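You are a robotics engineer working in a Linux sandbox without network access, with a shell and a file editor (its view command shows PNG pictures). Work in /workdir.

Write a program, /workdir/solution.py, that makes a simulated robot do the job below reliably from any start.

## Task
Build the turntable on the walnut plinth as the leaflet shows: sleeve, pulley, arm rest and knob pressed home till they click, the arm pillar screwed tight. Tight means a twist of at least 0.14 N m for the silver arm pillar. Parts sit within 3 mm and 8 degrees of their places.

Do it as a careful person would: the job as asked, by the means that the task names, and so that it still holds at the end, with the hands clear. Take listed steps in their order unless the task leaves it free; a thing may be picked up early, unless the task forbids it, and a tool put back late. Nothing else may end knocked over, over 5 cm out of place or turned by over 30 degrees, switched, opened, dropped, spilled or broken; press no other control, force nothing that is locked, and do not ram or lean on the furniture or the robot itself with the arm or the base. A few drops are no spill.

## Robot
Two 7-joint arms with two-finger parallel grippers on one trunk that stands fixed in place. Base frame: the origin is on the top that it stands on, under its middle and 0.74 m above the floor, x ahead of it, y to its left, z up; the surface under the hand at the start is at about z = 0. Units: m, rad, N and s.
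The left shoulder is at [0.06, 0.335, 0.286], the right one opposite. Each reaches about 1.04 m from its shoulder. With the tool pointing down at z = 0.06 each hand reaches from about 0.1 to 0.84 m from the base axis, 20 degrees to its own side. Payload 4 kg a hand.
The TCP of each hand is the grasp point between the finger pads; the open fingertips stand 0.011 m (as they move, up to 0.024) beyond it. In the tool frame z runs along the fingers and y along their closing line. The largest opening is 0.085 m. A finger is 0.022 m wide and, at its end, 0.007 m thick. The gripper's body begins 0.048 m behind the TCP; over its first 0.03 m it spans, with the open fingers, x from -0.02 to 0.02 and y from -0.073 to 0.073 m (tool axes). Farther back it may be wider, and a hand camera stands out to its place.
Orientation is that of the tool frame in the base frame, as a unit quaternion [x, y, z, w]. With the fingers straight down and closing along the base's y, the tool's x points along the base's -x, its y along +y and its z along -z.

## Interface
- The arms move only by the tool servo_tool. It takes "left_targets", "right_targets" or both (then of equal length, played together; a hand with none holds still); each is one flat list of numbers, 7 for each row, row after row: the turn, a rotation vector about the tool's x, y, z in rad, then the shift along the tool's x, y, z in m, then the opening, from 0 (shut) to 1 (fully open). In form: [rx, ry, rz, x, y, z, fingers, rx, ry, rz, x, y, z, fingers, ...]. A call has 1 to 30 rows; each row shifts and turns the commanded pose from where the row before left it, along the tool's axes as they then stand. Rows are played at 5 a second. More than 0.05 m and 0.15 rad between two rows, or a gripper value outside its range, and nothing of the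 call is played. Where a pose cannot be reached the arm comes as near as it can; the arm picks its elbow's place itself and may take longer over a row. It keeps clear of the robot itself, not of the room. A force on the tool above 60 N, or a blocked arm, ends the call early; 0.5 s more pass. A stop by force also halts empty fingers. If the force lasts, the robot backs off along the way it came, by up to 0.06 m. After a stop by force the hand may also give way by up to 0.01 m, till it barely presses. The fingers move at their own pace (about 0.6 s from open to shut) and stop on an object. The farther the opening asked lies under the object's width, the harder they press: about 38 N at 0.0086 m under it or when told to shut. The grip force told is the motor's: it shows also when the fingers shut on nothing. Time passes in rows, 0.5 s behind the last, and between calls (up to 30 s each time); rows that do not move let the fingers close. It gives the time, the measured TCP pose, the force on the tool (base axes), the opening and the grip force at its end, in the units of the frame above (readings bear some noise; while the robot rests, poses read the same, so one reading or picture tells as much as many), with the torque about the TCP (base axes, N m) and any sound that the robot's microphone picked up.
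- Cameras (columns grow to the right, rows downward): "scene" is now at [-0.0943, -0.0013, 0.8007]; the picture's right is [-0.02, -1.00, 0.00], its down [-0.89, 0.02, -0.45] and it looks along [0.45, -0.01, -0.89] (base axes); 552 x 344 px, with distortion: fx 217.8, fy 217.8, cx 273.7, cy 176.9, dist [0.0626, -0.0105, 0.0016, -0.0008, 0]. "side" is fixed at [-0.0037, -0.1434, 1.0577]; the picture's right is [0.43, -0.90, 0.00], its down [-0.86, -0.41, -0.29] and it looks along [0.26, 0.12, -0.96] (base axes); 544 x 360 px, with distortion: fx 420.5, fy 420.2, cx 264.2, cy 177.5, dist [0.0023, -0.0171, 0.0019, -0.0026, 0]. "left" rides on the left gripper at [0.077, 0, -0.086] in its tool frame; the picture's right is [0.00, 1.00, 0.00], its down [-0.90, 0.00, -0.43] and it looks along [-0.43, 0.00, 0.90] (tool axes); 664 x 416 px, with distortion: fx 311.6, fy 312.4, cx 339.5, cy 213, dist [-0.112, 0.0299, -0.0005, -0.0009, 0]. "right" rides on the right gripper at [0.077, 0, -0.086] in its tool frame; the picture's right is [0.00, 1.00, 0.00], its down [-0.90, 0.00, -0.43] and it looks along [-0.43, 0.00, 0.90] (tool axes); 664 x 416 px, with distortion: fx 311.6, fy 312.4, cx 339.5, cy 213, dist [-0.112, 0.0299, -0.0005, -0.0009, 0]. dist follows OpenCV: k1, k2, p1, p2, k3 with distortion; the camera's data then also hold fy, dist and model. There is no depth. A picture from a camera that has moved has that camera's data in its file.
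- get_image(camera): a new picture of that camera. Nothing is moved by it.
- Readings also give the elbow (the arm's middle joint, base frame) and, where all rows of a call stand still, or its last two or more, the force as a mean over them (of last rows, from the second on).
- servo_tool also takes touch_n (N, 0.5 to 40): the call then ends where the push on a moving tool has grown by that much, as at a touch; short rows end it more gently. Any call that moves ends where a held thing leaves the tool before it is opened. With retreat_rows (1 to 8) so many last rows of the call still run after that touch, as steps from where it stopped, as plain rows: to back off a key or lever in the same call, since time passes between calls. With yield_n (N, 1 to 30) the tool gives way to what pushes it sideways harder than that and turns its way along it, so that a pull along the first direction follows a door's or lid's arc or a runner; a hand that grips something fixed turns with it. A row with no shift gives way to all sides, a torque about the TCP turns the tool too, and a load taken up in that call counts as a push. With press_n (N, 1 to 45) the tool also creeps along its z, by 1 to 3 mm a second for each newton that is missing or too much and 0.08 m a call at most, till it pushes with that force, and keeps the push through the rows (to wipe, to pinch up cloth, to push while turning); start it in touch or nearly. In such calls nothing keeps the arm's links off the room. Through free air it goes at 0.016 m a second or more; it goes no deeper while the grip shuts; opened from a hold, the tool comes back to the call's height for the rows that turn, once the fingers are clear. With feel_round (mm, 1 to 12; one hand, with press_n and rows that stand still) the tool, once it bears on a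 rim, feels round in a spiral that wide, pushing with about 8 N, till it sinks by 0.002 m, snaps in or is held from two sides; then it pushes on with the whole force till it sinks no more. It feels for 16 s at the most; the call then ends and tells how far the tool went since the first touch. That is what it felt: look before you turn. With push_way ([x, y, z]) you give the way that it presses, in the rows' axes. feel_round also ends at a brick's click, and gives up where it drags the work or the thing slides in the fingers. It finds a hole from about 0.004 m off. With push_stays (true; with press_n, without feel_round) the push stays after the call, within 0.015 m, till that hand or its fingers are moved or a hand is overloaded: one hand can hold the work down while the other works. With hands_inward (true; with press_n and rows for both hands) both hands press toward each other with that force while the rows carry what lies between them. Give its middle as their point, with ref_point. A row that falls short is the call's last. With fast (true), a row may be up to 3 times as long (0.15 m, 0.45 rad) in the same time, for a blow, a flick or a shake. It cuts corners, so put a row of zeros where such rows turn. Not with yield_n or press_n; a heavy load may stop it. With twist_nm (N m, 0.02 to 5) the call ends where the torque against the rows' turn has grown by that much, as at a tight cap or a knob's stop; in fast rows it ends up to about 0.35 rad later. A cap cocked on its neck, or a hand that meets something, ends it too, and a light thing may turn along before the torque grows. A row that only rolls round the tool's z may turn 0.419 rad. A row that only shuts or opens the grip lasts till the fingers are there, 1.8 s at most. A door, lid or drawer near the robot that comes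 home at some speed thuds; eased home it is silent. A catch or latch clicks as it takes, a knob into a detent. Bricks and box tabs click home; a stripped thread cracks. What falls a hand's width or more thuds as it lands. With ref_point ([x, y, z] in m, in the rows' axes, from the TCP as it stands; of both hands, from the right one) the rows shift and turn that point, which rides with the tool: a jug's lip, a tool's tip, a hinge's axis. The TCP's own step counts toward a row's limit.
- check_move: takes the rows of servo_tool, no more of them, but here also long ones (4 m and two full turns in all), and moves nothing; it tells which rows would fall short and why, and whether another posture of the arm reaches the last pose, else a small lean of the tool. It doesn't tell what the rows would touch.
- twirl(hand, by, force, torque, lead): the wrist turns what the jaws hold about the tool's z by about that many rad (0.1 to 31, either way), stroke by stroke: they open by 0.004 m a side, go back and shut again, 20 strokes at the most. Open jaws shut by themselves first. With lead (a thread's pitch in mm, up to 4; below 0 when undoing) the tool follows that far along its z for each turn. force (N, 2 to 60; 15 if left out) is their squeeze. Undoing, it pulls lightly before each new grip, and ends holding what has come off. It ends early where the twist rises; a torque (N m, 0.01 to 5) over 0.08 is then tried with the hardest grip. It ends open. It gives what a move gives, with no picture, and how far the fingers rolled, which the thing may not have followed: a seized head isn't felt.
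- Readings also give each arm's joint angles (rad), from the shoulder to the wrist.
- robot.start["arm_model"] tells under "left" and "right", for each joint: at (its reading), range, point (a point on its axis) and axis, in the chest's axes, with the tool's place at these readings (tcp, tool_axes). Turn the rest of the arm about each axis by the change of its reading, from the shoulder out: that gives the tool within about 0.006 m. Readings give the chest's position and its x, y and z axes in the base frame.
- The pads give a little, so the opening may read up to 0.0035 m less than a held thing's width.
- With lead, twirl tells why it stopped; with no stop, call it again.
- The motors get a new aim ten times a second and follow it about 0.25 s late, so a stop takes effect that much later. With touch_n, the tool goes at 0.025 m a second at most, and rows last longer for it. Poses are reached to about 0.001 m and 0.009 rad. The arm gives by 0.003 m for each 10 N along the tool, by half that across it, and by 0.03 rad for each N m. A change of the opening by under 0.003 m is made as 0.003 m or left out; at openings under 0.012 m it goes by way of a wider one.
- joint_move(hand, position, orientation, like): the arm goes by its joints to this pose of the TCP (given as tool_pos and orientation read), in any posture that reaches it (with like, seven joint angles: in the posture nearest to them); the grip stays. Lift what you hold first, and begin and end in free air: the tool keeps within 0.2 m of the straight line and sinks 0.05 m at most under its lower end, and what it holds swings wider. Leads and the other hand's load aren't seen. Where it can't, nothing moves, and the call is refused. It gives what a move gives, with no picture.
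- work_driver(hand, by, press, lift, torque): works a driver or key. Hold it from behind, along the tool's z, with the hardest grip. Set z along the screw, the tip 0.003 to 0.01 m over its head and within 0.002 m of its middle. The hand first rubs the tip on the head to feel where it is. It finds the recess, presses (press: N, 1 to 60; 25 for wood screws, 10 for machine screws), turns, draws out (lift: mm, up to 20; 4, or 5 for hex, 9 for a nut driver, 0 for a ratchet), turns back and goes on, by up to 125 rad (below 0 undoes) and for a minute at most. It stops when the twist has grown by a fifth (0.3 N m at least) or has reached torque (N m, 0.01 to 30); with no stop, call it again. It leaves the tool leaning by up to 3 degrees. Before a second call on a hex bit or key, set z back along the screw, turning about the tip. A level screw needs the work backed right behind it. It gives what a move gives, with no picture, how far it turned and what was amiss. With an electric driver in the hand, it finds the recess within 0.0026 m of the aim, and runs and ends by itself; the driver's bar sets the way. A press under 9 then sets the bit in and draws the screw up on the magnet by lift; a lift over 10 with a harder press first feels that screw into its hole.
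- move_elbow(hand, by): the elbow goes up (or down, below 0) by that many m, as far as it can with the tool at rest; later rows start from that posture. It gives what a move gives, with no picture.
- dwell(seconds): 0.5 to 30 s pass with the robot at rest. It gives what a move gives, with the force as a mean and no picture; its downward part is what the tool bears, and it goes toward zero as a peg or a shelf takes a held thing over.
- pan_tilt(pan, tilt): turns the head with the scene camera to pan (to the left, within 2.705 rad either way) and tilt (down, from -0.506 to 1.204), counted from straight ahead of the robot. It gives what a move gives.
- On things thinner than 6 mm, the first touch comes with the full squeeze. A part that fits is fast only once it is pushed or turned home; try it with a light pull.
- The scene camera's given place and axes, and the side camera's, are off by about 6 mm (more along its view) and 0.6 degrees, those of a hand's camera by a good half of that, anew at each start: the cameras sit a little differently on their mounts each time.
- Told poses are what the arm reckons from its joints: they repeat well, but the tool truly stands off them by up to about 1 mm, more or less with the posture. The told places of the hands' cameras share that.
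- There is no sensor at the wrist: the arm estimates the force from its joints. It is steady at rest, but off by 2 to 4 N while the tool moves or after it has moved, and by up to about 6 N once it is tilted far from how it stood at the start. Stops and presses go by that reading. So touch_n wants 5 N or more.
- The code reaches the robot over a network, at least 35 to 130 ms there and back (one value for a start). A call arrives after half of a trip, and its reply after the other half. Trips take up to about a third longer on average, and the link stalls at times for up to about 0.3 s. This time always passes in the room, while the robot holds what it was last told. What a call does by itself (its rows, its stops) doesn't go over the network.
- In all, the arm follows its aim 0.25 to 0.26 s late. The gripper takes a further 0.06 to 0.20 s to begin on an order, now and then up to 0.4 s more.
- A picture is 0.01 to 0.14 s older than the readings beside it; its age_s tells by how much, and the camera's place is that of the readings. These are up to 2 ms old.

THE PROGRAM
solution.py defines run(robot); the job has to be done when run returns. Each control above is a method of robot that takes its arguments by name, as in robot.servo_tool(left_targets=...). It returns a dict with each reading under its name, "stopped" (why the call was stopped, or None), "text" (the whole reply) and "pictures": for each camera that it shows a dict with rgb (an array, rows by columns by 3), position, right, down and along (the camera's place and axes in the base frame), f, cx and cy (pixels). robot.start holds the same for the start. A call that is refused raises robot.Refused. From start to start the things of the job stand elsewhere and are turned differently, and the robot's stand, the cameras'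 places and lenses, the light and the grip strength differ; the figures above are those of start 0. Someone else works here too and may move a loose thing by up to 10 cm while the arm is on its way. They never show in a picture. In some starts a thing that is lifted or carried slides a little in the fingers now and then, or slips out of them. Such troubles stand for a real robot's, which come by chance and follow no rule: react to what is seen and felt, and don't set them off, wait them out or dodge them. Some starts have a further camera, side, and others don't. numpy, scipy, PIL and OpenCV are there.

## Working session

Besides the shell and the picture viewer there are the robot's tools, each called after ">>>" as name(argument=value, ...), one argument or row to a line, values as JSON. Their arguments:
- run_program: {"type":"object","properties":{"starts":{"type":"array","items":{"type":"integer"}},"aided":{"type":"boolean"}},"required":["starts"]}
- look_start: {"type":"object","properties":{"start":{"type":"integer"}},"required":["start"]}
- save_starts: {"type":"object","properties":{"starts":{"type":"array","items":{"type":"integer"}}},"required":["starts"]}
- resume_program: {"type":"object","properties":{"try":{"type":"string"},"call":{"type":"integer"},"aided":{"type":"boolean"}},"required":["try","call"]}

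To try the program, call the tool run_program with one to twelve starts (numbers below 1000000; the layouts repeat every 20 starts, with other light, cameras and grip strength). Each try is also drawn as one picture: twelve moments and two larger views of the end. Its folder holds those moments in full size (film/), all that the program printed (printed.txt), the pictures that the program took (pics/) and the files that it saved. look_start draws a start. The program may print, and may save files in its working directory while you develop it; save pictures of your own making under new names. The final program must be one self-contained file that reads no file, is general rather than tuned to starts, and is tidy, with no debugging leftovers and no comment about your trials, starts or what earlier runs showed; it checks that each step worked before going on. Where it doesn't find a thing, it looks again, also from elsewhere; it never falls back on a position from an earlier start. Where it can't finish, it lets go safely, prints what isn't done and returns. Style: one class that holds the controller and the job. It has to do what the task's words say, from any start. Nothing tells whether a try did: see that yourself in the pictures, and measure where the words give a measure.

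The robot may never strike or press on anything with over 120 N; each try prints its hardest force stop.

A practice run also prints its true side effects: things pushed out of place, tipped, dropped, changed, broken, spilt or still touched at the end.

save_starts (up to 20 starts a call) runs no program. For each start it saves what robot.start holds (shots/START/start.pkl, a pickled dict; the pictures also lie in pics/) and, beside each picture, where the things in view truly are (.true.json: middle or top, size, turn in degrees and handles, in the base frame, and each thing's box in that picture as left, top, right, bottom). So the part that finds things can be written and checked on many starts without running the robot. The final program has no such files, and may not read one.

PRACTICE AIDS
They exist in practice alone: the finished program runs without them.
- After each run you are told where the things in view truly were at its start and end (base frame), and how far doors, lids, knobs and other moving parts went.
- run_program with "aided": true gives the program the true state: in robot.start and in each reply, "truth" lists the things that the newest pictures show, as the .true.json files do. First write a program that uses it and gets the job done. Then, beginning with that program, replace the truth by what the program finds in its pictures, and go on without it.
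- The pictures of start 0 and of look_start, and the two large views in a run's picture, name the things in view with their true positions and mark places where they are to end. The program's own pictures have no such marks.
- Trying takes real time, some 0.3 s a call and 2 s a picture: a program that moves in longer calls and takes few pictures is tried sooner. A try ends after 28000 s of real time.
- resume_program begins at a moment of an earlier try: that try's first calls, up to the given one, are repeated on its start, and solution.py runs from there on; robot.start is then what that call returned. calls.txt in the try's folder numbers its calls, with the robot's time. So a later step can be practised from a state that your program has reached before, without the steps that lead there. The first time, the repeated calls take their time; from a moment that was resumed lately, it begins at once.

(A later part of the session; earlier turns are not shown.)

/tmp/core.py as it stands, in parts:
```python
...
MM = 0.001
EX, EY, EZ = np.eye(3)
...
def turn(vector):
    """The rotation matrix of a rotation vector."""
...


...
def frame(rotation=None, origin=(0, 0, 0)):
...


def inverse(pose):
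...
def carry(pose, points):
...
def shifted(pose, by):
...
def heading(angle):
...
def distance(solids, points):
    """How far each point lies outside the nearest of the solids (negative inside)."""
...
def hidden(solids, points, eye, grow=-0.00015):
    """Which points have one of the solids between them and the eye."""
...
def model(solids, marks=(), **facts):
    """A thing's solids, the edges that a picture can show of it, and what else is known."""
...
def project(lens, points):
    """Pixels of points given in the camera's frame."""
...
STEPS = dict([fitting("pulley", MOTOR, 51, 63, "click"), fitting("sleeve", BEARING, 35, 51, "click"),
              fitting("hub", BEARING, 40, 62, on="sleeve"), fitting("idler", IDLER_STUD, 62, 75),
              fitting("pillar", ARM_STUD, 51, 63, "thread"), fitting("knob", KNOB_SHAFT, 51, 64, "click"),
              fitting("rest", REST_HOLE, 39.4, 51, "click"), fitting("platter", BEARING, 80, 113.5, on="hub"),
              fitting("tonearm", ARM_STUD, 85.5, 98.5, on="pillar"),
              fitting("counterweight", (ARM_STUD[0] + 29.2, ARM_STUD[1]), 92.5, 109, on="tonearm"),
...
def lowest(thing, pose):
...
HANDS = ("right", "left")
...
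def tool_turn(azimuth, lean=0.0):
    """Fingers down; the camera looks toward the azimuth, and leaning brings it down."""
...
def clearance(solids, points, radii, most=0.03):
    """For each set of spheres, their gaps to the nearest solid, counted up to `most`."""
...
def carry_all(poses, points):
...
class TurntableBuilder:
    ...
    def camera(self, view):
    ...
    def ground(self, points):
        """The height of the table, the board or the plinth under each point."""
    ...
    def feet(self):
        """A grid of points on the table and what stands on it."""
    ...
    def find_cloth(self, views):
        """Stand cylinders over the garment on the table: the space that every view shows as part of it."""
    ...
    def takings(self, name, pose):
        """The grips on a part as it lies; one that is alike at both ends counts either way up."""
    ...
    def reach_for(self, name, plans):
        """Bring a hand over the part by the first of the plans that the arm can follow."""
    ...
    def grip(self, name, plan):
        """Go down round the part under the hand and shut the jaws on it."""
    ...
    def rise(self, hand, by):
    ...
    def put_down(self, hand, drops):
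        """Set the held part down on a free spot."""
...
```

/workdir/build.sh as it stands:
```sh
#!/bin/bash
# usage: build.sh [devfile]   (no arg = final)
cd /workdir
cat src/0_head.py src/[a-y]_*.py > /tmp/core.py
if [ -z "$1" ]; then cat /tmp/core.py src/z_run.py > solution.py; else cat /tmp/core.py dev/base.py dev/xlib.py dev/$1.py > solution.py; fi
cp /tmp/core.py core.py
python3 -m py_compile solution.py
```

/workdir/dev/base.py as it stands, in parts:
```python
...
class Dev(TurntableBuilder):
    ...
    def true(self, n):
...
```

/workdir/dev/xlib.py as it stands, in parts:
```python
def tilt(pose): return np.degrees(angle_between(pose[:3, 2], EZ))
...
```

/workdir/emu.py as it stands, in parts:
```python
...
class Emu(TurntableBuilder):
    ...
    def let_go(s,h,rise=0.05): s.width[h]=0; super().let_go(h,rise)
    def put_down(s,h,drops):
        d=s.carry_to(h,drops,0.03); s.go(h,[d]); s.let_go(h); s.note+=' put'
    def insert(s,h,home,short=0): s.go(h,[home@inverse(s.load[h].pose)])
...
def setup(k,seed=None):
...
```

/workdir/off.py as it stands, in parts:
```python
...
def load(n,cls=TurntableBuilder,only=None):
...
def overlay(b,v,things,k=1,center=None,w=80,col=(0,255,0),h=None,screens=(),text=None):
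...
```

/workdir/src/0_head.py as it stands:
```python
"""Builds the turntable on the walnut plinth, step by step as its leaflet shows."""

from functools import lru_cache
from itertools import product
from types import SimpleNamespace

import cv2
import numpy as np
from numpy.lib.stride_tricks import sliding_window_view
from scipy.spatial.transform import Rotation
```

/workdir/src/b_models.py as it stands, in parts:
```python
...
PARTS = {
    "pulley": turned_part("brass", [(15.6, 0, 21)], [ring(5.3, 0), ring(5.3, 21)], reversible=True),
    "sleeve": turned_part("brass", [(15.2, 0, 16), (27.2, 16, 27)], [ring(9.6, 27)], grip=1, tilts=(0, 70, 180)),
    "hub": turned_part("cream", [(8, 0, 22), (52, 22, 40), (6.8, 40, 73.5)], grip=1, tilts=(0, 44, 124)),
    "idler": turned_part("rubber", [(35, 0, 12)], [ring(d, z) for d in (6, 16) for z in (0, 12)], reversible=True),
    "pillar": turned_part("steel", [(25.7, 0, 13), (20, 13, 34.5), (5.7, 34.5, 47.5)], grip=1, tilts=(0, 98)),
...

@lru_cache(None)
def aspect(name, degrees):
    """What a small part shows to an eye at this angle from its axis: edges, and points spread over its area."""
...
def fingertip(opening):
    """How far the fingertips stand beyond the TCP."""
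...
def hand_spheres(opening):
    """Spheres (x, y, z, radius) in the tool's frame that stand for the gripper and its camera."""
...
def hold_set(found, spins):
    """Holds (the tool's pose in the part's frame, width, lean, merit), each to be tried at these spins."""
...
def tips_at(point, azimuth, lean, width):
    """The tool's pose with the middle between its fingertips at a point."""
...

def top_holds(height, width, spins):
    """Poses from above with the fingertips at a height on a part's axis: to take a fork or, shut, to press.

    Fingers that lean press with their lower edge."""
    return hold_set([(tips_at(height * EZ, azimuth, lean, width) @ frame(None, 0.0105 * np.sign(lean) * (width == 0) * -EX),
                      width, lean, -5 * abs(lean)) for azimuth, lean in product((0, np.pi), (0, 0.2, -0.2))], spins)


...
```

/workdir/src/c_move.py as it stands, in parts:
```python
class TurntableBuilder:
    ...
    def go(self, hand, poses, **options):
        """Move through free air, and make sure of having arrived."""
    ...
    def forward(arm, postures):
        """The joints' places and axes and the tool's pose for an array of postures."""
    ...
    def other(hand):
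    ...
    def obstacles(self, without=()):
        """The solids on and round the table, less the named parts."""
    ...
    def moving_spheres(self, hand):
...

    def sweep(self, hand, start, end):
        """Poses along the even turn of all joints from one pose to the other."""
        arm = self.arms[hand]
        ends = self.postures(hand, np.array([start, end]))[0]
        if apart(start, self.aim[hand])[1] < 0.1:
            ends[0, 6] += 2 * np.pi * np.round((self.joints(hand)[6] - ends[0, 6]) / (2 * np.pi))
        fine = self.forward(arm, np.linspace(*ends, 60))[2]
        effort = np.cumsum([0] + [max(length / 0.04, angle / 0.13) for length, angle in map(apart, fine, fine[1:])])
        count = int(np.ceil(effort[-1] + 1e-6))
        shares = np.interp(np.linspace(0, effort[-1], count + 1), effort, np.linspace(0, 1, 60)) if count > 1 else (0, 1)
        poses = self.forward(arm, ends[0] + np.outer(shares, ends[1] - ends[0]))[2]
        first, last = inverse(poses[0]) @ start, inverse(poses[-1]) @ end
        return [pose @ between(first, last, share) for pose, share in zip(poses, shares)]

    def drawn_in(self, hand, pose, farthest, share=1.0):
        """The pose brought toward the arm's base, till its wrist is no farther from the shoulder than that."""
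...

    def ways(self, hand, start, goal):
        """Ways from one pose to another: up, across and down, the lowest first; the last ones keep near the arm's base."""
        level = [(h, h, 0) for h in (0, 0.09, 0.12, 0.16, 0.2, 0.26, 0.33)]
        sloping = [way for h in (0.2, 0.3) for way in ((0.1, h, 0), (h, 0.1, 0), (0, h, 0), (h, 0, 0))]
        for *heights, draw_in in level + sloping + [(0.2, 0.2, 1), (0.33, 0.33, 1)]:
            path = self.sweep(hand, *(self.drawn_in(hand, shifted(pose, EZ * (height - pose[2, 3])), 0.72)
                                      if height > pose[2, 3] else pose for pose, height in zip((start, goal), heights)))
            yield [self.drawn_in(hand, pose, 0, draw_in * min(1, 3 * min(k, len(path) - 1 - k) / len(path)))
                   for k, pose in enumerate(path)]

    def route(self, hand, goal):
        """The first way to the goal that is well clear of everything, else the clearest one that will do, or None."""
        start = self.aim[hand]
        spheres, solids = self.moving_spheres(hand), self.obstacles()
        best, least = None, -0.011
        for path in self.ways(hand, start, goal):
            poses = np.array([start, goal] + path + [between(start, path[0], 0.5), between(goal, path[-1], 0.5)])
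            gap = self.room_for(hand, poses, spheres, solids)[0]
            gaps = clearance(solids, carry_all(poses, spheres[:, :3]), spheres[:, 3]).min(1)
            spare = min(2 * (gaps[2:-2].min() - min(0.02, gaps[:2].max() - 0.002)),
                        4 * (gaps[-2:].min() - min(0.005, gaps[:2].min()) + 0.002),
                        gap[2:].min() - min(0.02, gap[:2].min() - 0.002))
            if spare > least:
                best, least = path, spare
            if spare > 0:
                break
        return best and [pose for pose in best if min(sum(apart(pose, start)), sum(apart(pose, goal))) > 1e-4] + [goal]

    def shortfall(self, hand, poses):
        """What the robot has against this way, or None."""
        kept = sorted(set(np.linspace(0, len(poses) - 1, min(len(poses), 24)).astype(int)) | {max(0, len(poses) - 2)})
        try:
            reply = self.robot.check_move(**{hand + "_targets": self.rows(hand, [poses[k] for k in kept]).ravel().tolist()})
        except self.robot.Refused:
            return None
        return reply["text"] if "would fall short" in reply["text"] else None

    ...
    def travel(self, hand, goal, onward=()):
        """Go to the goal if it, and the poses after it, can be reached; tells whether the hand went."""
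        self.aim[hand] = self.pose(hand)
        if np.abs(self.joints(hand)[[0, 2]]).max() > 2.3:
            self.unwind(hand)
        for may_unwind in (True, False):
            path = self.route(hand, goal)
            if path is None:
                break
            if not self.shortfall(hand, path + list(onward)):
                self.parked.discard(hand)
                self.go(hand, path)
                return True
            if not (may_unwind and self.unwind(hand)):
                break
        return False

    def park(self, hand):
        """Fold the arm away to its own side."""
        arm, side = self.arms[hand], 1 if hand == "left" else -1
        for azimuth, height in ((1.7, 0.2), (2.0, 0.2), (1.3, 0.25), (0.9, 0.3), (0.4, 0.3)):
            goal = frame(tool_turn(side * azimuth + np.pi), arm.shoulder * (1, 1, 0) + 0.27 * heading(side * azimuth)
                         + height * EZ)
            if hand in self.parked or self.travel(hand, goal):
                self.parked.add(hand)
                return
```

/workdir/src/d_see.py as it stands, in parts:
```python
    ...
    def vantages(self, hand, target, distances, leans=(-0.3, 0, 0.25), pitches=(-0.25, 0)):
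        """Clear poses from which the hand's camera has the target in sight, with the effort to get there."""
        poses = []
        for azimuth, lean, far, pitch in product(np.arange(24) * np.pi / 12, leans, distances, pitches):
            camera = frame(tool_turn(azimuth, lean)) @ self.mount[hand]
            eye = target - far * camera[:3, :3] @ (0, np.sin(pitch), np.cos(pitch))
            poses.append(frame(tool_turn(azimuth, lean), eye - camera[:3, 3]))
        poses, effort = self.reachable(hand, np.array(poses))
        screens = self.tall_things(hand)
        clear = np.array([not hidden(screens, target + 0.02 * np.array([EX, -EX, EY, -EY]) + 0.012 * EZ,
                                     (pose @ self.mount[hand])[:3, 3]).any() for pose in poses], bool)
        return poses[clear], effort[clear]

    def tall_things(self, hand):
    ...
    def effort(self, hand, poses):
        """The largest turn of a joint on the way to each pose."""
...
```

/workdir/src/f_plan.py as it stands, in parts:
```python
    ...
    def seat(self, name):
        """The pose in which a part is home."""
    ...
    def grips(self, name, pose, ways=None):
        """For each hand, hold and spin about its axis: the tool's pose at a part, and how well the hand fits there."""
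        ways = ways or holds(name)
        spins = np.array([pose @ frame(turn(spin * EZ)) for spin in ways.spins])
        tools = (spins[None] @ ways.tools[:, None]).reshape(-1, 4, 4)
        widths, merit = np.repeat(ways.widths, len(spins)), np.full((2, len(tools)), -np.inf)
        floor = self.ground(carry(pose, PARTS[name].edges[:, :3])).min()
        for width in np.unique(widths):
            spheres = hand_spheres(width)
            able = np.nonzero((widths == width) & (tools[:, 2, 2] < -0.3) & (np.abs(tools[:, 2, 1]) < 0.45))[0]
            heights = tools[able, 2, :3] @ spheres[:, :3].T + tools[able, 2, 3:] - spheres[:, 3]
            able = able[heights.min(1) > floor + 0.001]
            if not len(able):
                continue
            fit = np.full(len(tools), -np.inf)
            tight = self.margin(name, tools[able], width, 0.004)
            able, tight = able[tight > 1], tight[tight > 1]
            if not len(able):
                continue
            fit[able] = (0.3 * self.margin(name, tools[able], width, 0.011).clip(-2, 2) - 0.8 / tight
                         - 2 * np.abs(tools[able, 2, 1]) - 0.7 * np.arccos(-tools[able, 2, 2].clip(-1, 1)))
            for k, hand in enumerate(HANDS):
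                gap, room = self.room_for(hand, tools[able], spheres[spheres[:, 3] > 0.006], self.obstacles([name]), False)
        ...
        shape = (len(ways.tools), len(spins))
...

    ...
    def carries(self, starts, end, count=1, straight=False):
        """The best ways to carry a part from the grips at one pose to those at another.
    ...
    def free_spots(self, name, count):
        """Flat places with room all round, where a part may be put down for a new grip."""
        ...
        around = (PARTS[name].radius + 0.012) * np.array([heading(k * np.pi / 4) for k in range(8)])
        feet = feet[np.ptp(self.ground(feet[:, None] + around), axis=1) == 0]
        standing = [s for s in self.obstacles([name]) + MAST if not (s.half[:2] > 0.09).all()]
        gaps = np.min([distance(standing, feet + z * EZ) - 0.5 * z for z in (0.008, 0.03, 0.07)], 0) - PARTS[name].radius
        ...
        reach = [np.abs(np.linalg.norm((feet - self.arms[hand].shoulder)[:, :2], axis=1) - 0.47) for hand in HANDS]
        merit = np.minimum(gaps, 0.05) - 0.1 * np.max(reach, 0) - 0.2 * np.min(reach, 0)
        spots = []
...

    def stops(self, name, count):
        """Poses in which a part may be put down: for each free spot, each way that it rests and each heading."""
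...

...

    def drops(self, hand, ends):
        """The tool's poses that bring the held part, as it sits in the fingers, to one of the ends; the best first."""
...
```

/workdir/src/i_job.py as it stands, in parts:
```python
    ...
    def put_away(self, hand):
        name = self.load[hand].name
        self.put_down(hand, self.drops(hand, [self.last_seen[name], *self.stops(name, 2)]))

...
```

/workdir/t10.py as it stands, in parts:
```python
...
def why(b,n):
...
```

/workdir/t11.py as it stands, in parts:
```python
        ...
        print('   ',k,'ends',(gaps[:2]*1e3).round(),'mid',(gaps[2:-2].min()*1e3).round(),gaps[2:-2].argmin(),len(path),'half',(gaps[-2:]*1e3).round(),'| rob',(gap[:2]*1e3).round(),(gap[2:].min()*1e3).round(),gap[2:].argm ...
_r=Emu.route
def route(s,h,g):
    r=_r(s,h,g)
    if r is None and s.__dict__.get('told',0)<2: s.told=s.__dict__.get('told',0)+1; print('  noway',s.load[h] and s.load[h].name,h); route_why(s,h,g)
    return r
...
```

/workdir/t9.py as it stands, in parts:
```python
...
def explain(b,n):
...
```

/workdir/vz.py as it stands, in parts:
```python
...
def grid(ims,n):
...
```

```bash
cd /workdir; python3 - <<'E'
p='src/b_models.py'; s=open(p).read()
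a=s.index('@lru_cache(None)\ndef holds(name)'); b=s.index('def top_holds(')
s=s[:a]+'''def side_holds(name, section):
    """The ways to take a part across one of its round sections."""
    part = PARTS[name]
    width, low, high = np.array(section) * MM
    middle, half = (low + high) / 2, (high - low) / 2
    if name == "platter":
        ways = product((0, np.pi), np.radians([0, 10, -10]), (0.0065, 0.008), (0.001, 0.0025))
    elif name == "tonearm":
        ways = product((0, np.pi), np.radians([0, 15, -15]), (0,), (0.004, 0.008))
    else:
        leans = np.radians([0, 15, 30, 38, 45, 52, 60, 70, 80, 90])
        ways = [(0, lean, ahead * np.sign(lean), middle + z * np.sign(np.cos(lean)))
                for lean in np.unique(np.r_[leans, -leans, np.pi - leans, leans[1:] - np.pi].round(6))
                for ahead in ((0,) if abs(np.sin(lean)) < 0.3 else (-0.002, 0.001, 0.0035, 0.0055))
                for z in np.arange(-half - 0.002, half - 0.003, max(0.002, half / 3))]
    spheres = hand_spheres(width + 0.002)
    for azimuth, lean, ahead, z in ways:
        tool = tips_at(np.array([ahead, 0, z]), azimuth, lean, width)
        across, _, along = carry(inverse(tool), np.linspace(low, high, 41)[:, None] * EZ).T
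        inset = np.minimum(0.011 - np.abs(across), fingertip(width) - along)
        contact = 2 * half * np.mean((inset > 0.001) & (along > fingertip(width) - 0.035))
        gap = (distance(part.solids, carry(tool, spheres[:, :3])) - spheres[:, 3]).min()
        if contact > 0.0045 and inset.max() > 0.0025 and gap > 0.0004:
            yield tool, width, lean, -0.008 / min(contact, 0.014) - 0.005 / min(inset.max(), 0.008) - (section != part.grip)


def end_holds(name):
    """The ways to take a short part that lies on its side by its two ends."""
    length = PARTS[name].sections[0][2] * MM
    for side, aside, ahead in product((1, -1), (0, 0.004, -0.004, 0.007, -0.007), (-0.0025, 0, 0.003, 0.0055)):
        tool = frame(np.c_[side * EY, side * EZ, EX], (ahead - fingertip(length), aside, length / 2))
        yield tool, length, np.pi / 2, -2.4 - 60 * abs(aside) - 200 * max(0, 0.003 - ahead)


@lru_cache(None)
def holds(name):
    """The ways to take a part."""
    part = PARTS[name]
    found = [hold for section in (part.sections if name in ("sleeve", "weight") else [part.grip])
             for hold in side_holds(name, section)]
    return hold_set(found + (list(end_holds(name)) if name in ("pulley", "knob") else []), part.spins)


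'''+s[b:]
s=s.replace("grip=1, tilts=(0, 70, 180))","grip=1, tilts=(0, 70, 90, 180))")
open(p,'w').write(s)

p='src/c_move.py'; s=open(p).read()
s=s.replace('''    def sweep(self, hand, start, end):
        """Poses along the even turn of all joints from one pose to the other."""''','''    def sweep(self, hand, start, end, lead=0):
        """Poses along the even turn of all joints from one pose to the other; the shoulder's turn may lead or lag."""''')
s=s.replace('''        fine = self.forward(arm, np.linspace(*ends, 60))[2]
''','''
        def along(shares):
            ahead = np.outer(lead * shares * (1 - shares), (1, -1, -1, -1, -1, -1, 0))
            return self.forward(arm, ends[0] + (shares[:, None] + ahead) * (ends[1] - ends[0]))[2]

        fine = along(np.linspace(0, 1, 60))
''')
s=s.replace('''        count = int(np.ceil(effort[-1] + 1e-6))
        shares = np.interp(np.linspace(0, effort[-1], count + 1), effort, np.linspace(0, 1, 60)) if count > 1 else (0, 1)
        poses = self.forward(arm, ends[0] + np.outer(shares, ends[1] - ends[0]))[2]
''','''        count = int(np.ceil(effort[-1] + 1e-6))
        shares = np.r_[0, np.interp(np.linspace(0, effort[-1], count + 1)[1:-1], effort, np.linspace(0, 1, 60)), 1]
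        poses = along(shares)
''')
a=s.index('    def ways(self'); b=s.index('    def route(self')
s=s[:a]+'''    def ways(self, hand, start, goal):
        """Ways from one pose to another: up, across and down, the plainest first; the last keep near the arm's base."""
        level = [(h, h, 0, 0) for h in (0, 0.09, 0.12, 0.16, 0.2, 0.26, 0.33)]
        sloping = [(*ends, 0, 0) for h in (0.2, 0.3) for ends in ((0.1, h), (h, 0.1), (0, h), (h, 0))]
        curved = [(h, h, *curve) for h in (0.16, 0.22, 0.33) for curve in ((1, 0), (-1, 0), (0, 1))]
        for *heights, lead, draw_in in level + sloping + curved:
            path = self.sweep(hand, *(self.drawn_in(hand, shifted(pose, EZ * (height - pose[2, 3])), 0.72)
                                      if height > pose[2, 3] else pose for pose, height in zip((start, goal), heights)), lead)
            yield [self.drawn_in(hand, pose, 0, draw_in * min(1, 3 * min(k, len(path) - 1 - k) / len(path)))
                   for k, pose in enumerate(path)]

'''+s[b:]
open(p,'w').write(s)

p='src/d_see.py'; s=open(p).read()
s=s.replace('''        clear = np.array([not hidden(screens, target + 0.02 * np.array([EX, -EX, EY, -EY]) + 0.012 * EZ,
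                                     (pose @ self.mount[hand])[:3, 3]).any() for pose in poses], bool)
        return poses[clear], effort[clear]
''','''        around = target + 0.02 * np.array([EX, -EX, EY, -EY]) + 0.012 * EZ
        around = around[distance(screens, around) > 0.003]
        around = around[~hidden(screens, around, target + 0.004 * EZ)] if distance(screens, target) > 0 else around
        clear = np.array([not hidden(screens, around, (pose @ self.mount[hand])[:3, 3]).any() for pose in poses], bool)
        return poses[clear], effort[clear]
''')
open(p,'w').write(s)

p='src/f_plan.py'; s=open(p).read()
s=s.replace("able, tight = able[tight > 1], tight[tight > 1]","able, tight = able[tight > 0.4], tight[tight > 0.4]")
s=s.replace("- 0.8 / tight\n","- 0.8 / tight - 3 * (tight < 1)\n")
open(p,'w').write(s)
E
./build.sh a1; export OMP_NUM_THREADS=1 OPENBLAS_NUM_THREADS=1; (timeout 400 python3 t11.py 16 17 18 > e0.txt 2>&1 &);  timeout 400 python3 t11.py 11 19 13 2; cat e0.txt
```

```text
  noway rest right
   start [ 415. -393.   79.] z [-0.07 -0.34 -0.94] [[0.11, 0.56, -0.0, 2.07, 0.54, 0.7, 0.65], [2.54, 0.56, -0.0, 2.2, 0.31, 0.7, 0.34]] goal [-115. -137.   60.] [ 0.34  0.   -0.94]
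    0 ends [30. 30.] mid -13.0 10 21 half [30. 30.] | rob [40. 40.] -77.0 15
    2 ends [30. 30.] mid 8.0 7 21 half [30. 30.] | rob [40. 40.] -74.0 15
    4 ends [30. 30.] mid 30.0 0 21 half [30. 30.] | rob [40. 40.] -63.0 15
    6 ends [30. 30.] mid 30.0 0 21 half [30. 30.] | rob [40. 40.] -73.0 16
    8 ends [30. 30.] mid 30.0 0 21 half [30. 30.] | rob [40. 40.] -69.0 15
    15 ends [30. 30.] mid 30.0 0 23 half [30. 30.] | rob [40. 40.] -65.0 17
  noway rest right
   start [ 415. -393.   79.] z [-0.07 -0.34 -0.94] [[0.11, 0.56, -0.0, 2.07, 0.54, 0.7, 0.65], [2.54, 0.56, -0.0, 2.2, 0.31, 0.7, 0.34]] goal [-115. -137.   60.] [ 0.34 -0.   -0.94]
    0 ends [30. 30.] mid -13.0 10 21 half [30. 30.] | rob [40. 40.] -77.0 15
    2 ends [30. 30.] mid 8.0 7 21 half [30. 30.] | rob [40. 40.] -74.0 15
    4 ends [30. 30.] mid 30.0 0 21 half [30. 30.] | rob [40. 40.] -63.0 15
    6 ends [30. 30.] mid 30.0 0 21 half [30. 30.] | rob [40. 40.] -73.0 16
    8 ends [30. 30.] mid 30.0 0 21 half [30. 30.] | rob [40. 40.] -69.0 15
    15 ends [30. 30.] mid 30.0 0 23 half [30. 30.] | rob [40. 40.] -65.0 17
11 T343 looks60 bad0 cpu22 pulley r10.4 put r5.5; FAIL rest r9.7 !the right hand finds no way with the res put r9.7 !the right hand finds no way with the res put r9.7 !the right hand finds no way with the res 
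  noway None right
   start [471.   6.  84.] z [-0.17  0.17 -0.97] [[0.54, 0.79, -0.0, 1.46, -0.29, 0.97, -1.15], [-1.7, 0.06, 0.0, 2.19, 0.0, 0.9, 0.0]] goal [  25. -598.  200.] [ 0.  0. -1.]
    0 ends [24. 30.] mid -94.0 20 27 half [24. 30.] | rob [40. 40.] -16.0 21
    2 ends [24. 30.] mid -93.0 20 27 half [30. 30.] | rob [40. 40.] -14.0 21
    4 ends [24. 30.] mid -93.0 20 27 half [30. 30.] | rob [40. 40.] -12.0 21
    6 ends [24. 30.] mid -95.0 20 26 half [30. 30.] | rob [40. 40.] 29.0 20
    8 ends [24. 30.] mid -93.0 20 27 half [30. 30.] | rob [40. 40.] -12.0 21
    15 ends [24. 30.] mid -188.0 22 33 half [30. 30.] | rob [40. 40.] -135.0 23
  noway None right
   start [471.   6.  84.] z [-0.17  0.17 -0.97] [[0.54, 0.79, -0.0, 1.46, -0.29, 0.97, -1.15], [-2.0, 0.06, 0.0, 2.19, 0.0, 0.9, 0.0]] goal [ -52. -576.  200.] [ 0.  0. -1.]
    0 ends [24. 30.] mid -111.0 20 30 half [24. 30.] | rob [40. 40.] -41.0 22
    2 ends [24. 30.] mid -110.0 20 30 half [30. 30.] | rob [40. 40.] -38.0 22
    4 ends [24. 30.] mid -112.0 20 29 half [30. 30.] | rob [40. 40.] -36.0 21
    6 ends [24. 30.] mid -111.0 20 29 half [30. 30.] | rob [40. 40.] 17.0 21
    8 ends [24. 30.] mid -112.0 20 29 half [30. 30.] | rob [40. 40.] -36.0 21
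    15 ends [24. 30.] mid -186.0 21 36 half [30. 30.] | rob [40. 40.] -145.0 22
19 T383 looks74 bad0 cpu24 pulley l12.2 put l6.1; hub r8.2 put r2.8; rest l8.8 put l5.2 l1.1
13 T334 looks65 bad0 cpu14 
  noway None right
   start [ 202. -157.   78.] z [ 0.12 -0.21 -0.97] [[1.16, 0.39, -0.0, 2.42, 0.42, 0.52, 0.56], [-1.7, 0.06, 0.0, 2.19, -0.0, 0.9, 0.01]] goal [  25. -598.  200.] [ 0.  0. -1.]
    0 ends [30. 30.] mid -106.0 23 31 half [30. 30.] | rob [40. 40.] -52.0 24
    2 ends [30. 30.] mid -102.0 23 31 half [30. 30.] | rob [40. 40.] -48.0 24
    4 ends [30. 30.] mid -100.0 23 31 half [30. 30.] | rob [40. 40.] -44.0 24
    6 ends [30. 30.] mid -100.0 23 31 half [30. 30.] | rob [40. 40.] 1.0 24
    8 ends [30. 30.] mid -100.0 23 31 half [30. 30.] | rob [40. 40.] -44.0 24
    15 ends [30. 30.] mid -81.0 21 31 half [30. 30.] | rob [40. 40.] -48.0 22
  noway None right
   start [ 202. -157.   78.] z [ 0.12 -0.21 -0.97] [[1.16, 0.39, -0.0, 2.42, 0.42, 0.52, 0.56], [-2.0, 0.06, 0.0, 2.19, -0.0, 0.9, 0.01]] goal [ -52. -575.  200.] [ 0.  0. -1.]
    0 ends [30. 30.] mid -100.0 22 33 half [30. 30.] | rob [40. 40.] -53.0 24
    2 ends [30. 30.] mid -99.0 22 33 half [30. 30.] | rob [40. 40.] -49.0 24
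    4 ends [30. 30.] mid -97.0 22 33 half [30. 30.] | rob [40. 40.] -44.0 24
    6 ends [30. 30.] mid -97.0 22 33 half [30. 30.] | rob [40. 40.] -0.0 24
    8 ends [30. 30.] mid -97.0 22 33 half [30. 30.] | rob [40. 40.] -44.0 24
    15 ends [30. 30.] mid -84.0 20 33 half [30. 30.] | rob [40. 40.] -47.0 21
2 T351 looks68 bad0 cpu22 sleeve l7.8 put r3.2
  noway None left
   start [400. 200. 290.] z [ 0.  0. -1.] [[0.36, 0.16, -0.0, 1.74, 0.0, 1.24, 2.78], [-1.71, 0.06, 0.0, 2.19, 0.0, 0.9, 0.01]] goal [ 25. 598. 200.] [ 0.  0. -1.]
    0 ends [30. 30.] mid -127.0 28 39 half [30. 30.] | rob [40. 40.] -76.0 27
    2 ends [30. 30.] mid -127.0 28 39 half [30. 30.] | rob [40. 40.] -76.0 27
    4 ends [30. 30.] mid -127.0 28 39 half [30. 30.] | rob [40. 40.] -76.0 27
    6 ends [30. 30.] mid -125.0 28 39 half [30. 30.] | rob [40. 40.] -0.0 28
    8 ends [30. 30.] mid -127.0 28 39 half [30. 30.] | rob [40. 40.] -76.0 27
    15 ends [30. 30.] mid -152.0 19 39 half [30. 30.] | rob [40. 40.] -56.0 24
  noway None left
   start [400. 200. 290.] z [ 0.  0. -1.] [[0.36, 0.16, -0.0, 1.74, 0.0, 1.24, 2.78], [-2.01, 0.06, 0.0, 2.19, 0.0, 0.9, 0.01]] goal [-52. 576. 200.] [ 0.  0. -1.]
    0 ends [30. 30.] mid -131.0 25 41 half [30. 30.] | rob [40. 40.] -79.0 24
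    2 ends [30. 30.] mid -131.0 25 41 half [30. 30.] | rob [40. 40.] -79.0 24
    4 ends [30. 30.] mid -131.0 25 41 half [30. 30.] | rob [40. 40.] -79.0 24
    6 ends [30. 30.] mid -129.0 25 41 half [30. 30.] | rob [40. 40.] -0.0 26
    8 ends [30. 30.] mid -131.0 25 41 half [30. 30.] | rob [40. 40.] -79.0 24
    15 ends [30. 30.] mid -157.0 18 41 half [30. 30.] | rob [40. 40.] -49.0 22
16 T700 looks118 bad7 cpu71 FAIL sleeve r17.0 put r15.5 put r15.5 put r15.5 put !no hand can bring the sleeve to its plac r15.5 put r15.5 put r15.5 put r15.5 put !no hand can bring the slee
```

```bash
cd /workdir; tail -2 e0.txt | cut -c1-200; python3 - <<'E'
p='src/f_plan.py'; s=open(p).read()
s=s.replace("        feet = feet[np.ptp(self.ground(feet[:, None] + around), axis=1) == 0]\n","        feet = feet[(np.ptp(self.ground(feet[:, None] + around), axis=1) == 0) & (feet[:, 0] > 0.12)]\n")
open(p,'w').write(s)
E
./build.sh a1; cat > t12.py <<'E'
from t10 import *
b=setup(16)
for m in ['pulley']: b.where[m]=b.seat(m); b.fitted.append(m)
n='sleeve'; W=holds(n)
print([(s*1e3).round() for s in b.free_spots(n,4)])
for pose in list(b.stops(n,1)):
    if abs(pose[1,2])>1e-3 or pose[0,2]<-1e-3: continue
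    g=b.grips(n,pose); ok=np.isfinite(g.merit).any((0,2))
    print(round(tilt(pose)),{round(w*1e3):sorted(set(np.degrees(W.leans[ok&(W.widths==w)]).round().astype(int).tolist())) for w in np.unique(W.widths)})
print({round(w*1e3):sorted(set(np.degrees(W.leans[(W.widths==w)]).round().astype(int).tolist())) for w in np.unique(W.widths)})
E
python3 t12.py
```

```text
16 T700 looks118 bad7 cpu71 FAIL sleeve r17.0 put r15.5 put r15.5 put r15.5 put !no hand can bring the sleeve to its plac r15.5 put r15.5 put r15.5 put r15.5 put !no hand can bring the slee
17 T355 looks65 bad0 cpu17 
[array([500., 152.,   0.]), array([152., 128.,   0.]), array([ 152., -124.,    0.]), array([524.,  44.,   0.])]
0 {15: [], 27: [-60, -52, -45, -38, -30, -15, 15, 30, 38, 45, 52]}
70 {15: [], 27: []}
90 {15: [], 27: []}
180 {15: [-150, -142, 142, 150], 27: []}
{15: [-165, -150, -142, -135, -128, -120, -110, -100, -90, -80, -70, 70, 80, 90, 100, 110, 120, 128, 135, 142, 150, 165, 180], 27: [-165, -150, -142, -135, -128, -120, -110, -100, -90, -80, -70, -60, -52, -45, -38, -30, -15, 0, 15, 30, 38, 45, 52, 60, 70, 80, 90, 100, 110, 120, 128, 135, 142, 150, 165, 180]}
```

```bash
cd /workdir; python3 - <<'E'
p='src/f_plan.py'; s=open(p).read()
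a=s.index('    def stops(self'); b=s.index('    def drops(self')
s=s[:a]+'''    def stops(self, name, spots):
        """Poses in which a part may be put down: for each spot, each way that it rests and each heading."""
        part = PARTS[name]
        for spot, tilt in product(spots, part.tilts[1:] if name == "hub" else part.tilts):
            for yaw in np.arange(8 if 0 < tilt < np.pi or part.keyed else 1) * np.pi / 4:
                rotation = turn(yaw * EZ) @ turn(tilt * EY)
                pose = frame(rotation, spot - rotation @ part.middle)
                yield shifted(pose, (spot[2] - lowest(part, pose)) * EZ)

    def detours(self, name, starts, goal, straight):
        """Ways to put a part down elsewhere or otherwise, from where it is best carried on to its goal."""
        merits, spots, stops = goal.ways.merits, self.free_spots(name, 9), []
        taking = np.max([start.merit.max(2) for start in starts], 0) + merits
        fitting = np.where(np.abs(goal.ways.leans) < (0.01 if straight else 4), goal.merit.max(2), -np.inf)
        for batch in (spots[:2], spots[2:5], spots[5:]):
            stops += [self.grips(name, pose) for pose in self.stops(name, batch)]
            holding = np.array([stop.merit.max(2) for stop in stops])
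            onward = (holding + merits + fitting).max((1, 2))
            for _ in range(2):
                further = (holding + onward[:, None, None]).max(0)
                onward = np.maximum(onward, (holding + merits + further).max((1, 2)) - 3)
            total = (holding + taking).max((1, 2)) + onward
            if total.max() > -12:
                break
        plans = []
        for k in np.argsort(-total)[:4]:
            for plan in self.carries(starts, stops[k], 2) if np.isfinite(total[k]) else ():
                plan.merit += onward[k]
                plans.append(plan)
        return sorted(plans, key=lambda plan: -plan.merit)

'''+s[b:]
s=s.replace("merit = np.minimum(gaps, 0.05) - 0.1 * np.max(reach, 0) - 0.2 * np.min(reach, 0)","merit = np.minimum(gaps, 0.05) - 0.05 * np.max(reach, 0) - 0.2 * np.min(reach, 0)")
open(p,'w').write(s)
p='src/i_job.py'; s=open(p).read()
s=s.replace("*self.stops(name, 2)]","*self.stops(name, self.free_spots(name, 2))]")
open(p,'w').write(s)
s=open('emu.py').read()
s=s.replace("s.let_go(h); s.note+=' put'","n=s.load[h].name; s.let_go(h); s.note+=f' put{tilt(s.where[n]):.0f}'")
open('emu.py','w').write(s)
E
./build.sh a1; export OMP_NUM_THREADS=1 OPENBLAS_NUM_THREADS=1; (timeout 570 python3 emu.py 16 0 2 4 6 8 10 12 14 18 > e0.txt 2>&1 &);  timeout 570 python3 emu.py 11 1 3 5 7 9 13 15 17 19; cat e0.txt
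```

```text
11 T395 looks71 bad0 cpu20 pulley r10.2 put90 l5.8; rest r8.3 put90 l5.2 l1.1
1 T364 looks65 bad0 cpu15 
3 T279 looks65 bad0 cpu15 
5 T353 looks68 bad0 cpu16 rest l8.6 put90 l5.4 l1.1
7 T334 looks68 bad0 cpu17 rest r8.4 put90 r5.7 r1.1
9 T367 looks71 bad0 cpu18 pulley r8.2 put90 r5.3; pillar l4.9 put0 l2.3
13 T334 looks65 bad0 cpu15 
15 T363 looks74 bad0 cpu21 pulley r11.6 put90 r5.3; hub r7.7 put44 r2.9; pillar r5.0 put0 r2.3
17 T355 looks65 bad0 cpu15 
19 T418 looks74 bad0 cpu25 pulley l12.0 put90 l5.8; hub r10.9 put44 r4.2; rest l9.1 put90 r5.6 r1.1
16 T370 looks74 bad7 cpu32 sleeve l15.5 put90 l7.6 put0 r3.4; rest r9.1 put90 l5.5 r2.5
0 T383 looks52 bad0 cpu44 FAIL rest l9.8 put90 !no hand can bring the rest to its place !no hand can bring the rest to its place !no hand can bring the rest to its place !no hand can br
2 T355 looks68 bad0 cpu21 sleeve l6.8 put0 r3.3
4 T356 looks68 bad0 cpu16 rest l10.7 put90 l5.4 l1.1
6 T300 looks65 bad0 cpu17 
8 T353 looks68 bad0 cpu20 pulley l8.4 put90 l6.1
```

```bash
cd /workdir; tail -4 e0.txt; cat > t12.py <<'E'
from t11 import *
b=setup(0)
for m in STEPS:
    if m=='rest': break
    b.where[m]=b.seat(m); b.fitted.append(m)
n='rest'
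for i in range(2):
    explain(b,n); st,goal=b.takings(n,b.where[n]),b.grips(n,b.seat(n)); P=b.carries(st,goal,3); print('direct',[(p.hand,round(p.merit,1)) for p in P])
    P=P or b.detours(n,st,goal,False); print(len(P),[(p.hand,round(p.merit,1),round(tilt(p.end)),(p.end[:3,3]*1e3).round()) for p in P[:4]])
    p=b.reach_for(n,P); print(p and p.hand)
    if not p: break
    b.grip(n,p); b.rise(p.hand,0.04); b.put_down(p.hand,b.drops(p.hand,[p.end]) or [p.drop])
E
python3 t12.py
```

```text
2 T355 looks68 bad0 cpu21 sleeve l6.8 put0 r3.3
4 T356 looks68 bad0 cpu16 rest l10.7 put90 l5.4 l1.1
6 T300 looks65 bad0 cpu17 
8 T353 looks68 bad0 cpu20 pulley l8.4 put90 l6.1
rest at [-114. -454.    8.] base [ 240. -375.    8.] tilt 91 axis [ 0.62 -0.78 -0.01] leaflet [-261. -474.    8.]
  grips [ 0 30]
  near 34 [280. 840.   9.]
  near 57 [24. 24. 15.]
  near 79 [190. 190. 100.]
direct []
8 [('left', np.float64(-9.8), 90, array([ 506., -301.,    8.])), ('left', np.float64(-10.7), 90, array([ 506., -301.,    8.])), ('left', np.float64(-11.2), 90, array([ 528., -292.,    8.])), ('left', np.float64(-11.8), 90, array([ 528., -292.,    8.]))]
  noway None right
   start [ 400. -200.  290.] z [ 0.  0. -1.] [[0.36, 0.16, -0.0, 1.74, 0.0, 1.24, 2.78], [-1.7, 0.06, 0.0, 2.19, -0.0, 0.89, 0.01]] goal [  25. -598.  200.] [ 0.  0. -1.]
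    0 ends [30. 30.] mid -7.0 32 39 half [30. 30.] | rob [40. 40.] 40.0 0
    2 ends [30. 30.] mid -7.0 32 39 half [30. 30.] | rob [40. 40.] 40.0 0
    4 ends [30. 30.] mid -7.0 32 39 half [30. 30.] | rob [40. 40.] 40.0 0
    6 ends [30. 30.] mid -5.0 32 39 half [30. 30.] | rob [40. 40.] 40.0 0
    8 ends [30. 30.] mid -7.0 32 39 half [30. 30.] | rob [40. 40.] 40.0 0
    15 ends [30. 30.] mid -36.0 24 39 half [30. 30.] | rob [40. 40.] 38.0 25
  noway None right
   start [ 400. -200.  290.] z [ 0.  0. -1.] [[0.36, 0.16, -0.0, 1.74, 0.0, 1.24, 2.78], [-2.0, 0.06, 0.0, 2.19, -0.0, 0.89, 0.01]] goal [ -52. -575.  200.] [ 0.  0. -1.]
    0 ends [30. 30.] mid -11.0 29 41 half [30. 30.] | rob [40. 40.] 40.0 0
    2 ends [30. 30.] mid -11.0 29 41 half [30. 30.] | rob [40. 40.] 40.0 0
    4 ends [30. 30.] mid -11.0 29 41 half [30. 30.] | rob [40. 40.] 40.0 0
    6 ends [30. 30.] mid -7.0 29 41 half [30. 30.] | rob [40. 40.] 40.0 0
    8 ends [30. 30.] mid -11.0 29 41 half [30. 30.] | rob [40. 40.] 40.0 0
    15 ends [30. 30.] mid -40.0 22 41 half [30. 30.] | rob [40. 40.] 31.0 23
left
rest at [ 176. -406.    8.] base [ 528. -323.    8.] tilt 90 axis [ 0.71 -0.71  0.  ] leaflet [  26. -413.    8.]
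  grips [125  32]
  near 48 [280. 840.   9.]
  near 98 [190. 190. 100.]
  near 110 [26. 26. 24.]
direct [('right', np.float64(-5.7)), ('right', np.float64(-5.8)), ('right', np.float64(-5.9))]
3 [('right', np.float64(-5.7), 0, array([318., -32.,  39.])), ('right', np.float64(-5.8), 0, array([318., -32.,  39.])), ('right', np.float64(-5.9), 0, array([318., -32.,  39.]))]
right
```

```bash
cd /workdir; tail -4 e0.txt; cat > t12.py <<'E'
from t11 import *
import t11
Emu.route=t11._r
def hook(b,t):
    if b.errs>1: return
    print(t,b.parked,{h:(b.P[h][:3,3]*1e3).round() for h in HANDS}); n=t.split(':')[0]
    st,goal=b.takings(n,b.where[n]),b.grips(n,b.seat(n)); P=b.carries(st,goal,3); print('direct',[(p.hand,round(p.merit,1)) for p in P])
    Emu.route=route; b.told=0
    print(b.reach_for(n,P[:1])); Emu.route=t11._r
    raise SystemExit
Emu.hook=staticmethod(hook)
go(int(os.environ['K']))
E
sed -i '1i import os' t12.py; K=0 python3 t12.py
```

```text
2 T355 looks68 bad0 cpu21 sleeve l6.8 put0 r3.3
4 T356 looks68 bad0 cpu16 rest l10.7 put90 l5.4 l1.1
6 T300 looks65 bad0 cpu17 
8 T353 looks68 bad0 cpu20 pulley l8.4 put90 l6.1
rest: no hand can bring the rest to its place {'left', 'right'} {'right': array([  25., -598.,  200.]), 'left': array([ 25., 598., 200.])}
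direct [('right', np.float64(-5.7)), ('right', np.float64(-5.8)), ('right', np.float64(-5.9))]
  noway None right
   start [  25. -598.  200.] z [ 0.  0. -1.] [[-1.7, 0.06, 0.0, 2.19, -0.0, 0.89, 0.01], [-0.24, 1.14, 0.0, 1.0, -0.38, 1.7, -0.45]] goal [ 535. -329.   72.] [-0.5   0.5  -0.71]
    0 ends [30. 30.] mid -105.0 7 19 half [30. 30.] | rob [40. 40.] -61.0 8
    2 ends [30. 30.] mid -100.0 7 19 half [30. 30.] | rob [40. 40.] -56.0 8
    4 ends [30. 30.] mid -98.0 8 19 half [30. 30.] | rob [40. 40.] -51.0 8
    6 ends [30. 30.] mid -74.0 6 19 half [30. 30.] | rob [40. 40.] -14.0 11
    8 ends [30. 30.] mid -102.0 7 19 half [30. 30.] | rob [40. 40.] -58.0 8
    15 ends [30. 30.] mid -6.0 3 17 half [30. 30.] | rob [40. 40.] 40.0 0
None
```

```bash
cd /workdir; cat e0.txt | tail -4; python3 - <<'E'
p='src/c_move.py'; s=open(p).read()
s=s.replace('''    def route(self, hand, goal):
        """The first way to the goal that is well clear of everything, else the clearest one that will do, or None."""
        start = self.aim[hand]
''','''    def route(self, hand, start, goal):
        """The first way to the goal that is well clear of everything, else the clearest one that will do, or None."""
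''')
s=s.replace('''    def shortfall(self''','''    def folded(self, hand, outward):
        """A pose near the arm's own base, turned that far to its own side."""
        azimuth = outward * (1 if hand == "left" else -1)
        return frame(tool_turn(azimuth + np.pi), self.arms[hand].shoulder * (1, 1, 0) + 0.27 * heading(azimuth) + 0.22 * EZ)

    def way_to(self, hand, goal):
        """A clear way from here to the goal, if need be by way of a folded pose, or None."""
        path = self.route(hand, self.aim[hand], goal)
        for stop in (self.folded(hand, outward) for outward in (0, -0.6, 0.6)):
            first = not path and self.route(hand, self.aim[hand], stop)
            second = first and self.route(hand, stop, goal)
            if second:
                path = first + second
        return path

    def shortfall(self''')
s=s.replace("path = self.route(hand, goal)\n","path = self.way_to(hand, goal)\n")
a=s.index('    def park(self')
s=s[:a]+'''    def park(self, hand):
        """Fold the arm away to its own side, as far as there is room."""
        if hand in self.parked:
            return
        poses, spheres = np.array([self.folded(hand, outward) for outward in np.linspace(0.2, 1.7, 11)]), self.moving_spheres(hand)
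        gaps = clearance(self.obstacles(), carry_all(poses, spheres[:, :3]), spheres[:, 3]).min(1)
        for goal in poses[:max(1, np.argmax(np.r_[gaps, 0] < 0.02))][::-3]:
            if self.travel(hand, goal):
                self.parked.add(hand)
                return
'''
open(p,'w').write(s)
s=open('t11.py').read()
s=s.replace("def route(s,h,g):\n    r=_r(s,h,g)","def route(s,h,g):\n    r=_r(s,h,g)").replace("_r=Emu.route","_r=Emu.way_to").replace("Emu.route=route","Emu.way_to=route")
open('t11.py','w').write(s)
E
sed -i 's/Emu.route/Emu.way_to/g' t12.py; pkill -f emu.py
./build.sh a1; export OMP_NUM_THREADS=1 OPENBLAS_NUM_THREADS=1; (timeout 570 python3 emu.py 10 12 14 18 > e0.txt 2>&1 &);  timeout 570 python3 emu.py 0 2 19 16; cat e0.txt
```

```text
2 T355 looks68 bad0 cpu21 sleeve l6.8 put0 r3.3
4 T356 looks68 bad0 cpu16 rest l10.7 put90 l5.4 l1.1
6 T300 looks65 bad0 cpu17 
8 T353 looks68 bad0 cpu20 pulley l8.4 put90 l6.1
0 T362 looks68 bad0 cpu18 rest l10.2 put90 r5.7 r1.1
2 T352 looks68 bad0 cpu18 sleeve l6.8 put0 r3.3
19 T420 looks74 bad0 cpu19 pulley l12.0 put90 l5.8; hub r10.9 put44 r4.2; rest l9.1 put90 r5.6 r1.1
16 T370 looks74 bad7 cpu25 sleeve l15.5 put90 l7.6 put0 r3.4; rest r9.1 put90 l5.5 r2.5
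10 T368 looks74 bad0 cpu23 pulley r9.2 put90 r5.3; sleeve l7.1 put0 l2.8; knob l6.9 put90 r4.8
12 T344 looks68 bad0 cpu17 rest l8.9 put90 l5.4 l1.1
14 T376 looks71 bad0 cpu16 pillar r5.1 put0 r2.3; rest r9.2 put90 r5.0 r1.5
18 T342 looks68 bad0 cpu16 rest l9.8 put90 r5.6 r1.1
```

```bash
cd /workdir
cat > t13.py <<'E'
from off import *
import sys
ims=[]
for r in [(8,37),(20,0),(7,21),(8,36),(7,30),(20,2)]:
    b,V=load(r,only=lambda i,s:s['tag'] in('cal','survey','')); V=[v for v in V if v]; b.where={}
    t0=time.time(); b.find_cloth(V)
    print(r,len(V),len(b.clutter),round(time.time()-t0,1),[(*(carry(inverse(b.board),s.pose[:3,3])[:2]*1e3).round().astype(int).tolist(),round(s.half[0]*2e3),round(s.half[2]*2e3)) for s in b.clutter][::4])
    c=carry(b.board,(0.037,-0.5,0.03)); v=min(V,key=lambda v:np.linalg.norm(project(v.lens,carry(inverse(b.camera(v)),c))-(332,208)))
    ims.append(overlay(b,v,[(model(b.clutter),np.eye(4))] if b.clutter else [],0.75))
cv2.imwrite('v/a.png',grid(ims,3))
E
python3 t13.py
```

```text
(8, 37) 13 40 4.2 [(52, -582, 101, 20), (-8, -474, 72, 20), (-8, -514, 93, 40), (76, -570, 70, 40), (24, -546, 90, 60), (0, -474, 67, 60), (20, -542, 86, 80), (8, -474, 53, 80), (12, -538, 78, 100), (12, -474, 45, 100)]
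(20, 0) 25 30 8.0 [(20, -482, 96, 20), (60, -602, 66, 20), (-4, -490, 72, 40), (68, -594, 48, 40), (-8, -498, 51, 60), (24, -458, 35, 60), (12, -482, 32, 80), (20, -470, 22, 80)]
(7, 21) 12 40 4.2 [(-16, -506, 104, 20), (56, -550, 85, 20), (-16, -506, 99, 40), (88, -558, 82, 40), (-8, -522, 91, 60), (72, -554, 80, 60), (12, -542, 86, 80), (-24, -494, 66, 80), (12, -542, 86, 100), (80, -542, 53, 100)]
(8, 36) 13 31 3.9 [(8, -470, 69, 20), (-44, -506, 53, 20), (12, -462, 53, 40), (52, -462, 42, 40), (20, -462, 46, 60), (-20, -494, 29, 60), (40, -466, 32, 80), (24, -466, 22, 80)]
(7, 30) 13 0 4.1 []
(20, 2) 25 31 8.0 [(52, -602, 74, 20), (-16, -474, 62, 20), (56, -598, 64, 40), (92, -582, 46, 40), (60, -594, 58, 60), (-12, -486, 29, 60), (60, -590, 51, 80), (64, -582, 40, 100)]
```

View /workdir/v/a.png

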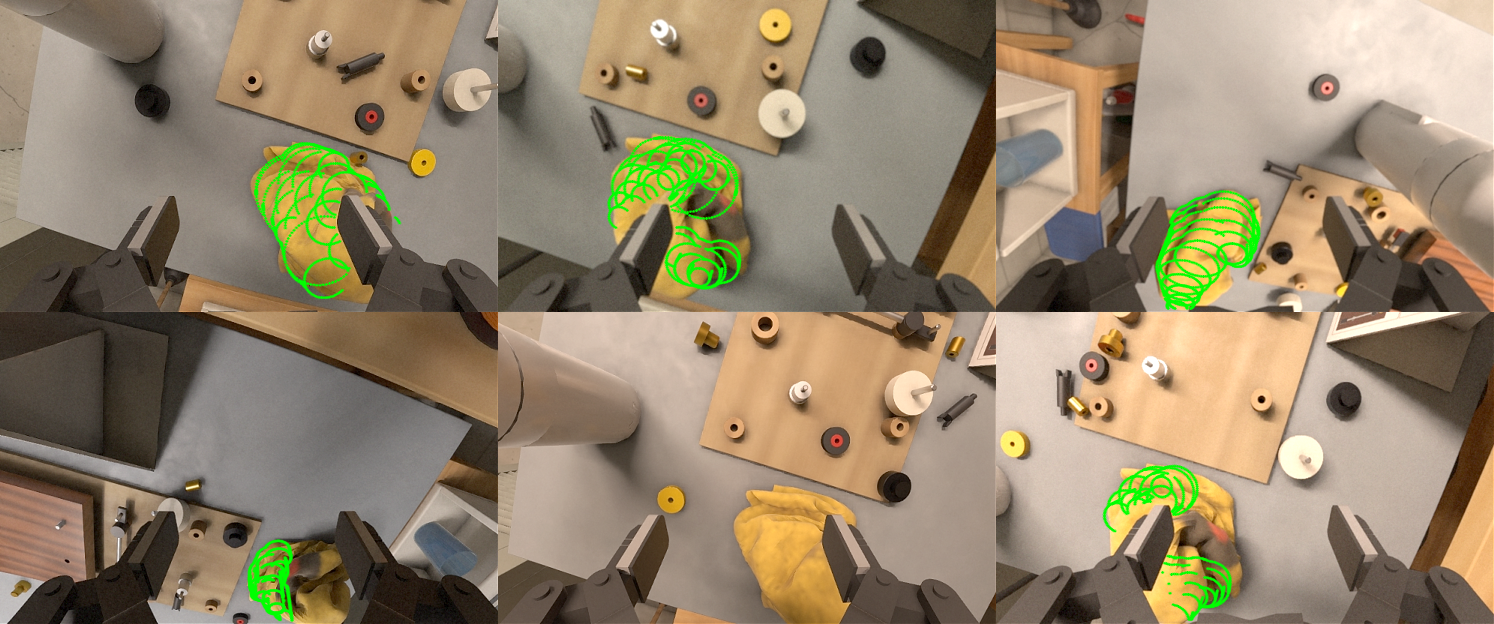

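```bash
cd /workdir; cat > t14.py <<'E'
from emu import *
import json
for k in range(20):
    T={}
    for f in glob.glob(f'shots/{k}/**/*.true.json',recursive=True):
        j=json.load(open(f))
        for t in (j if isinstance(j,list) else j.get('things',[])): T[t['name']]=t
    p=T['walnut plinth']; F=frame(turn(np.radians(p['yaw']+90)*EZ),np.array(p['centre'])*(1,1,0))
    if k==0: print([n for n in T])
    print(k,*[(n[:8],(carry(inverse(F),t['centre'])*1e3).round().astype(int).tolist(),(np.array(t['size'])*1e3).astype(int).tolist(),t['yaw']-p['yaw']) for n,t in T.items() if 'shirt' in n or 'short' in n])
E
python3 t14.py
```

```text
['walnut plinth', 'rubber idler wheel', 'brass counterweight', 'yellow singles adapter', 'black record weight', 'cream drive hub', 'spoked platter', 'tonearm', 'brass bearing sleeve', 'brass motor pulley', 'black arm rest', 'teal speed knob', 'silver arm pillar', 'turntable leaflet', 'turntable project board', 'yellow t-shirt']Traceback (most recent call last):
  File "/workdir/t14.py", line 10, in <module>
    print(k,*[(n[:8],(carry(inverse(F),t['centre'])*1e3).round().astype(int).tolist(),(np.array(t['size'])*1e3).astype(int).tolist(),t['yaw']-p['yaw']) for n,t in T.items() if 'shirt' in n or 'short' in n])
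                                                                                                ~^^^^^^^^
KeyError: 'size'
```

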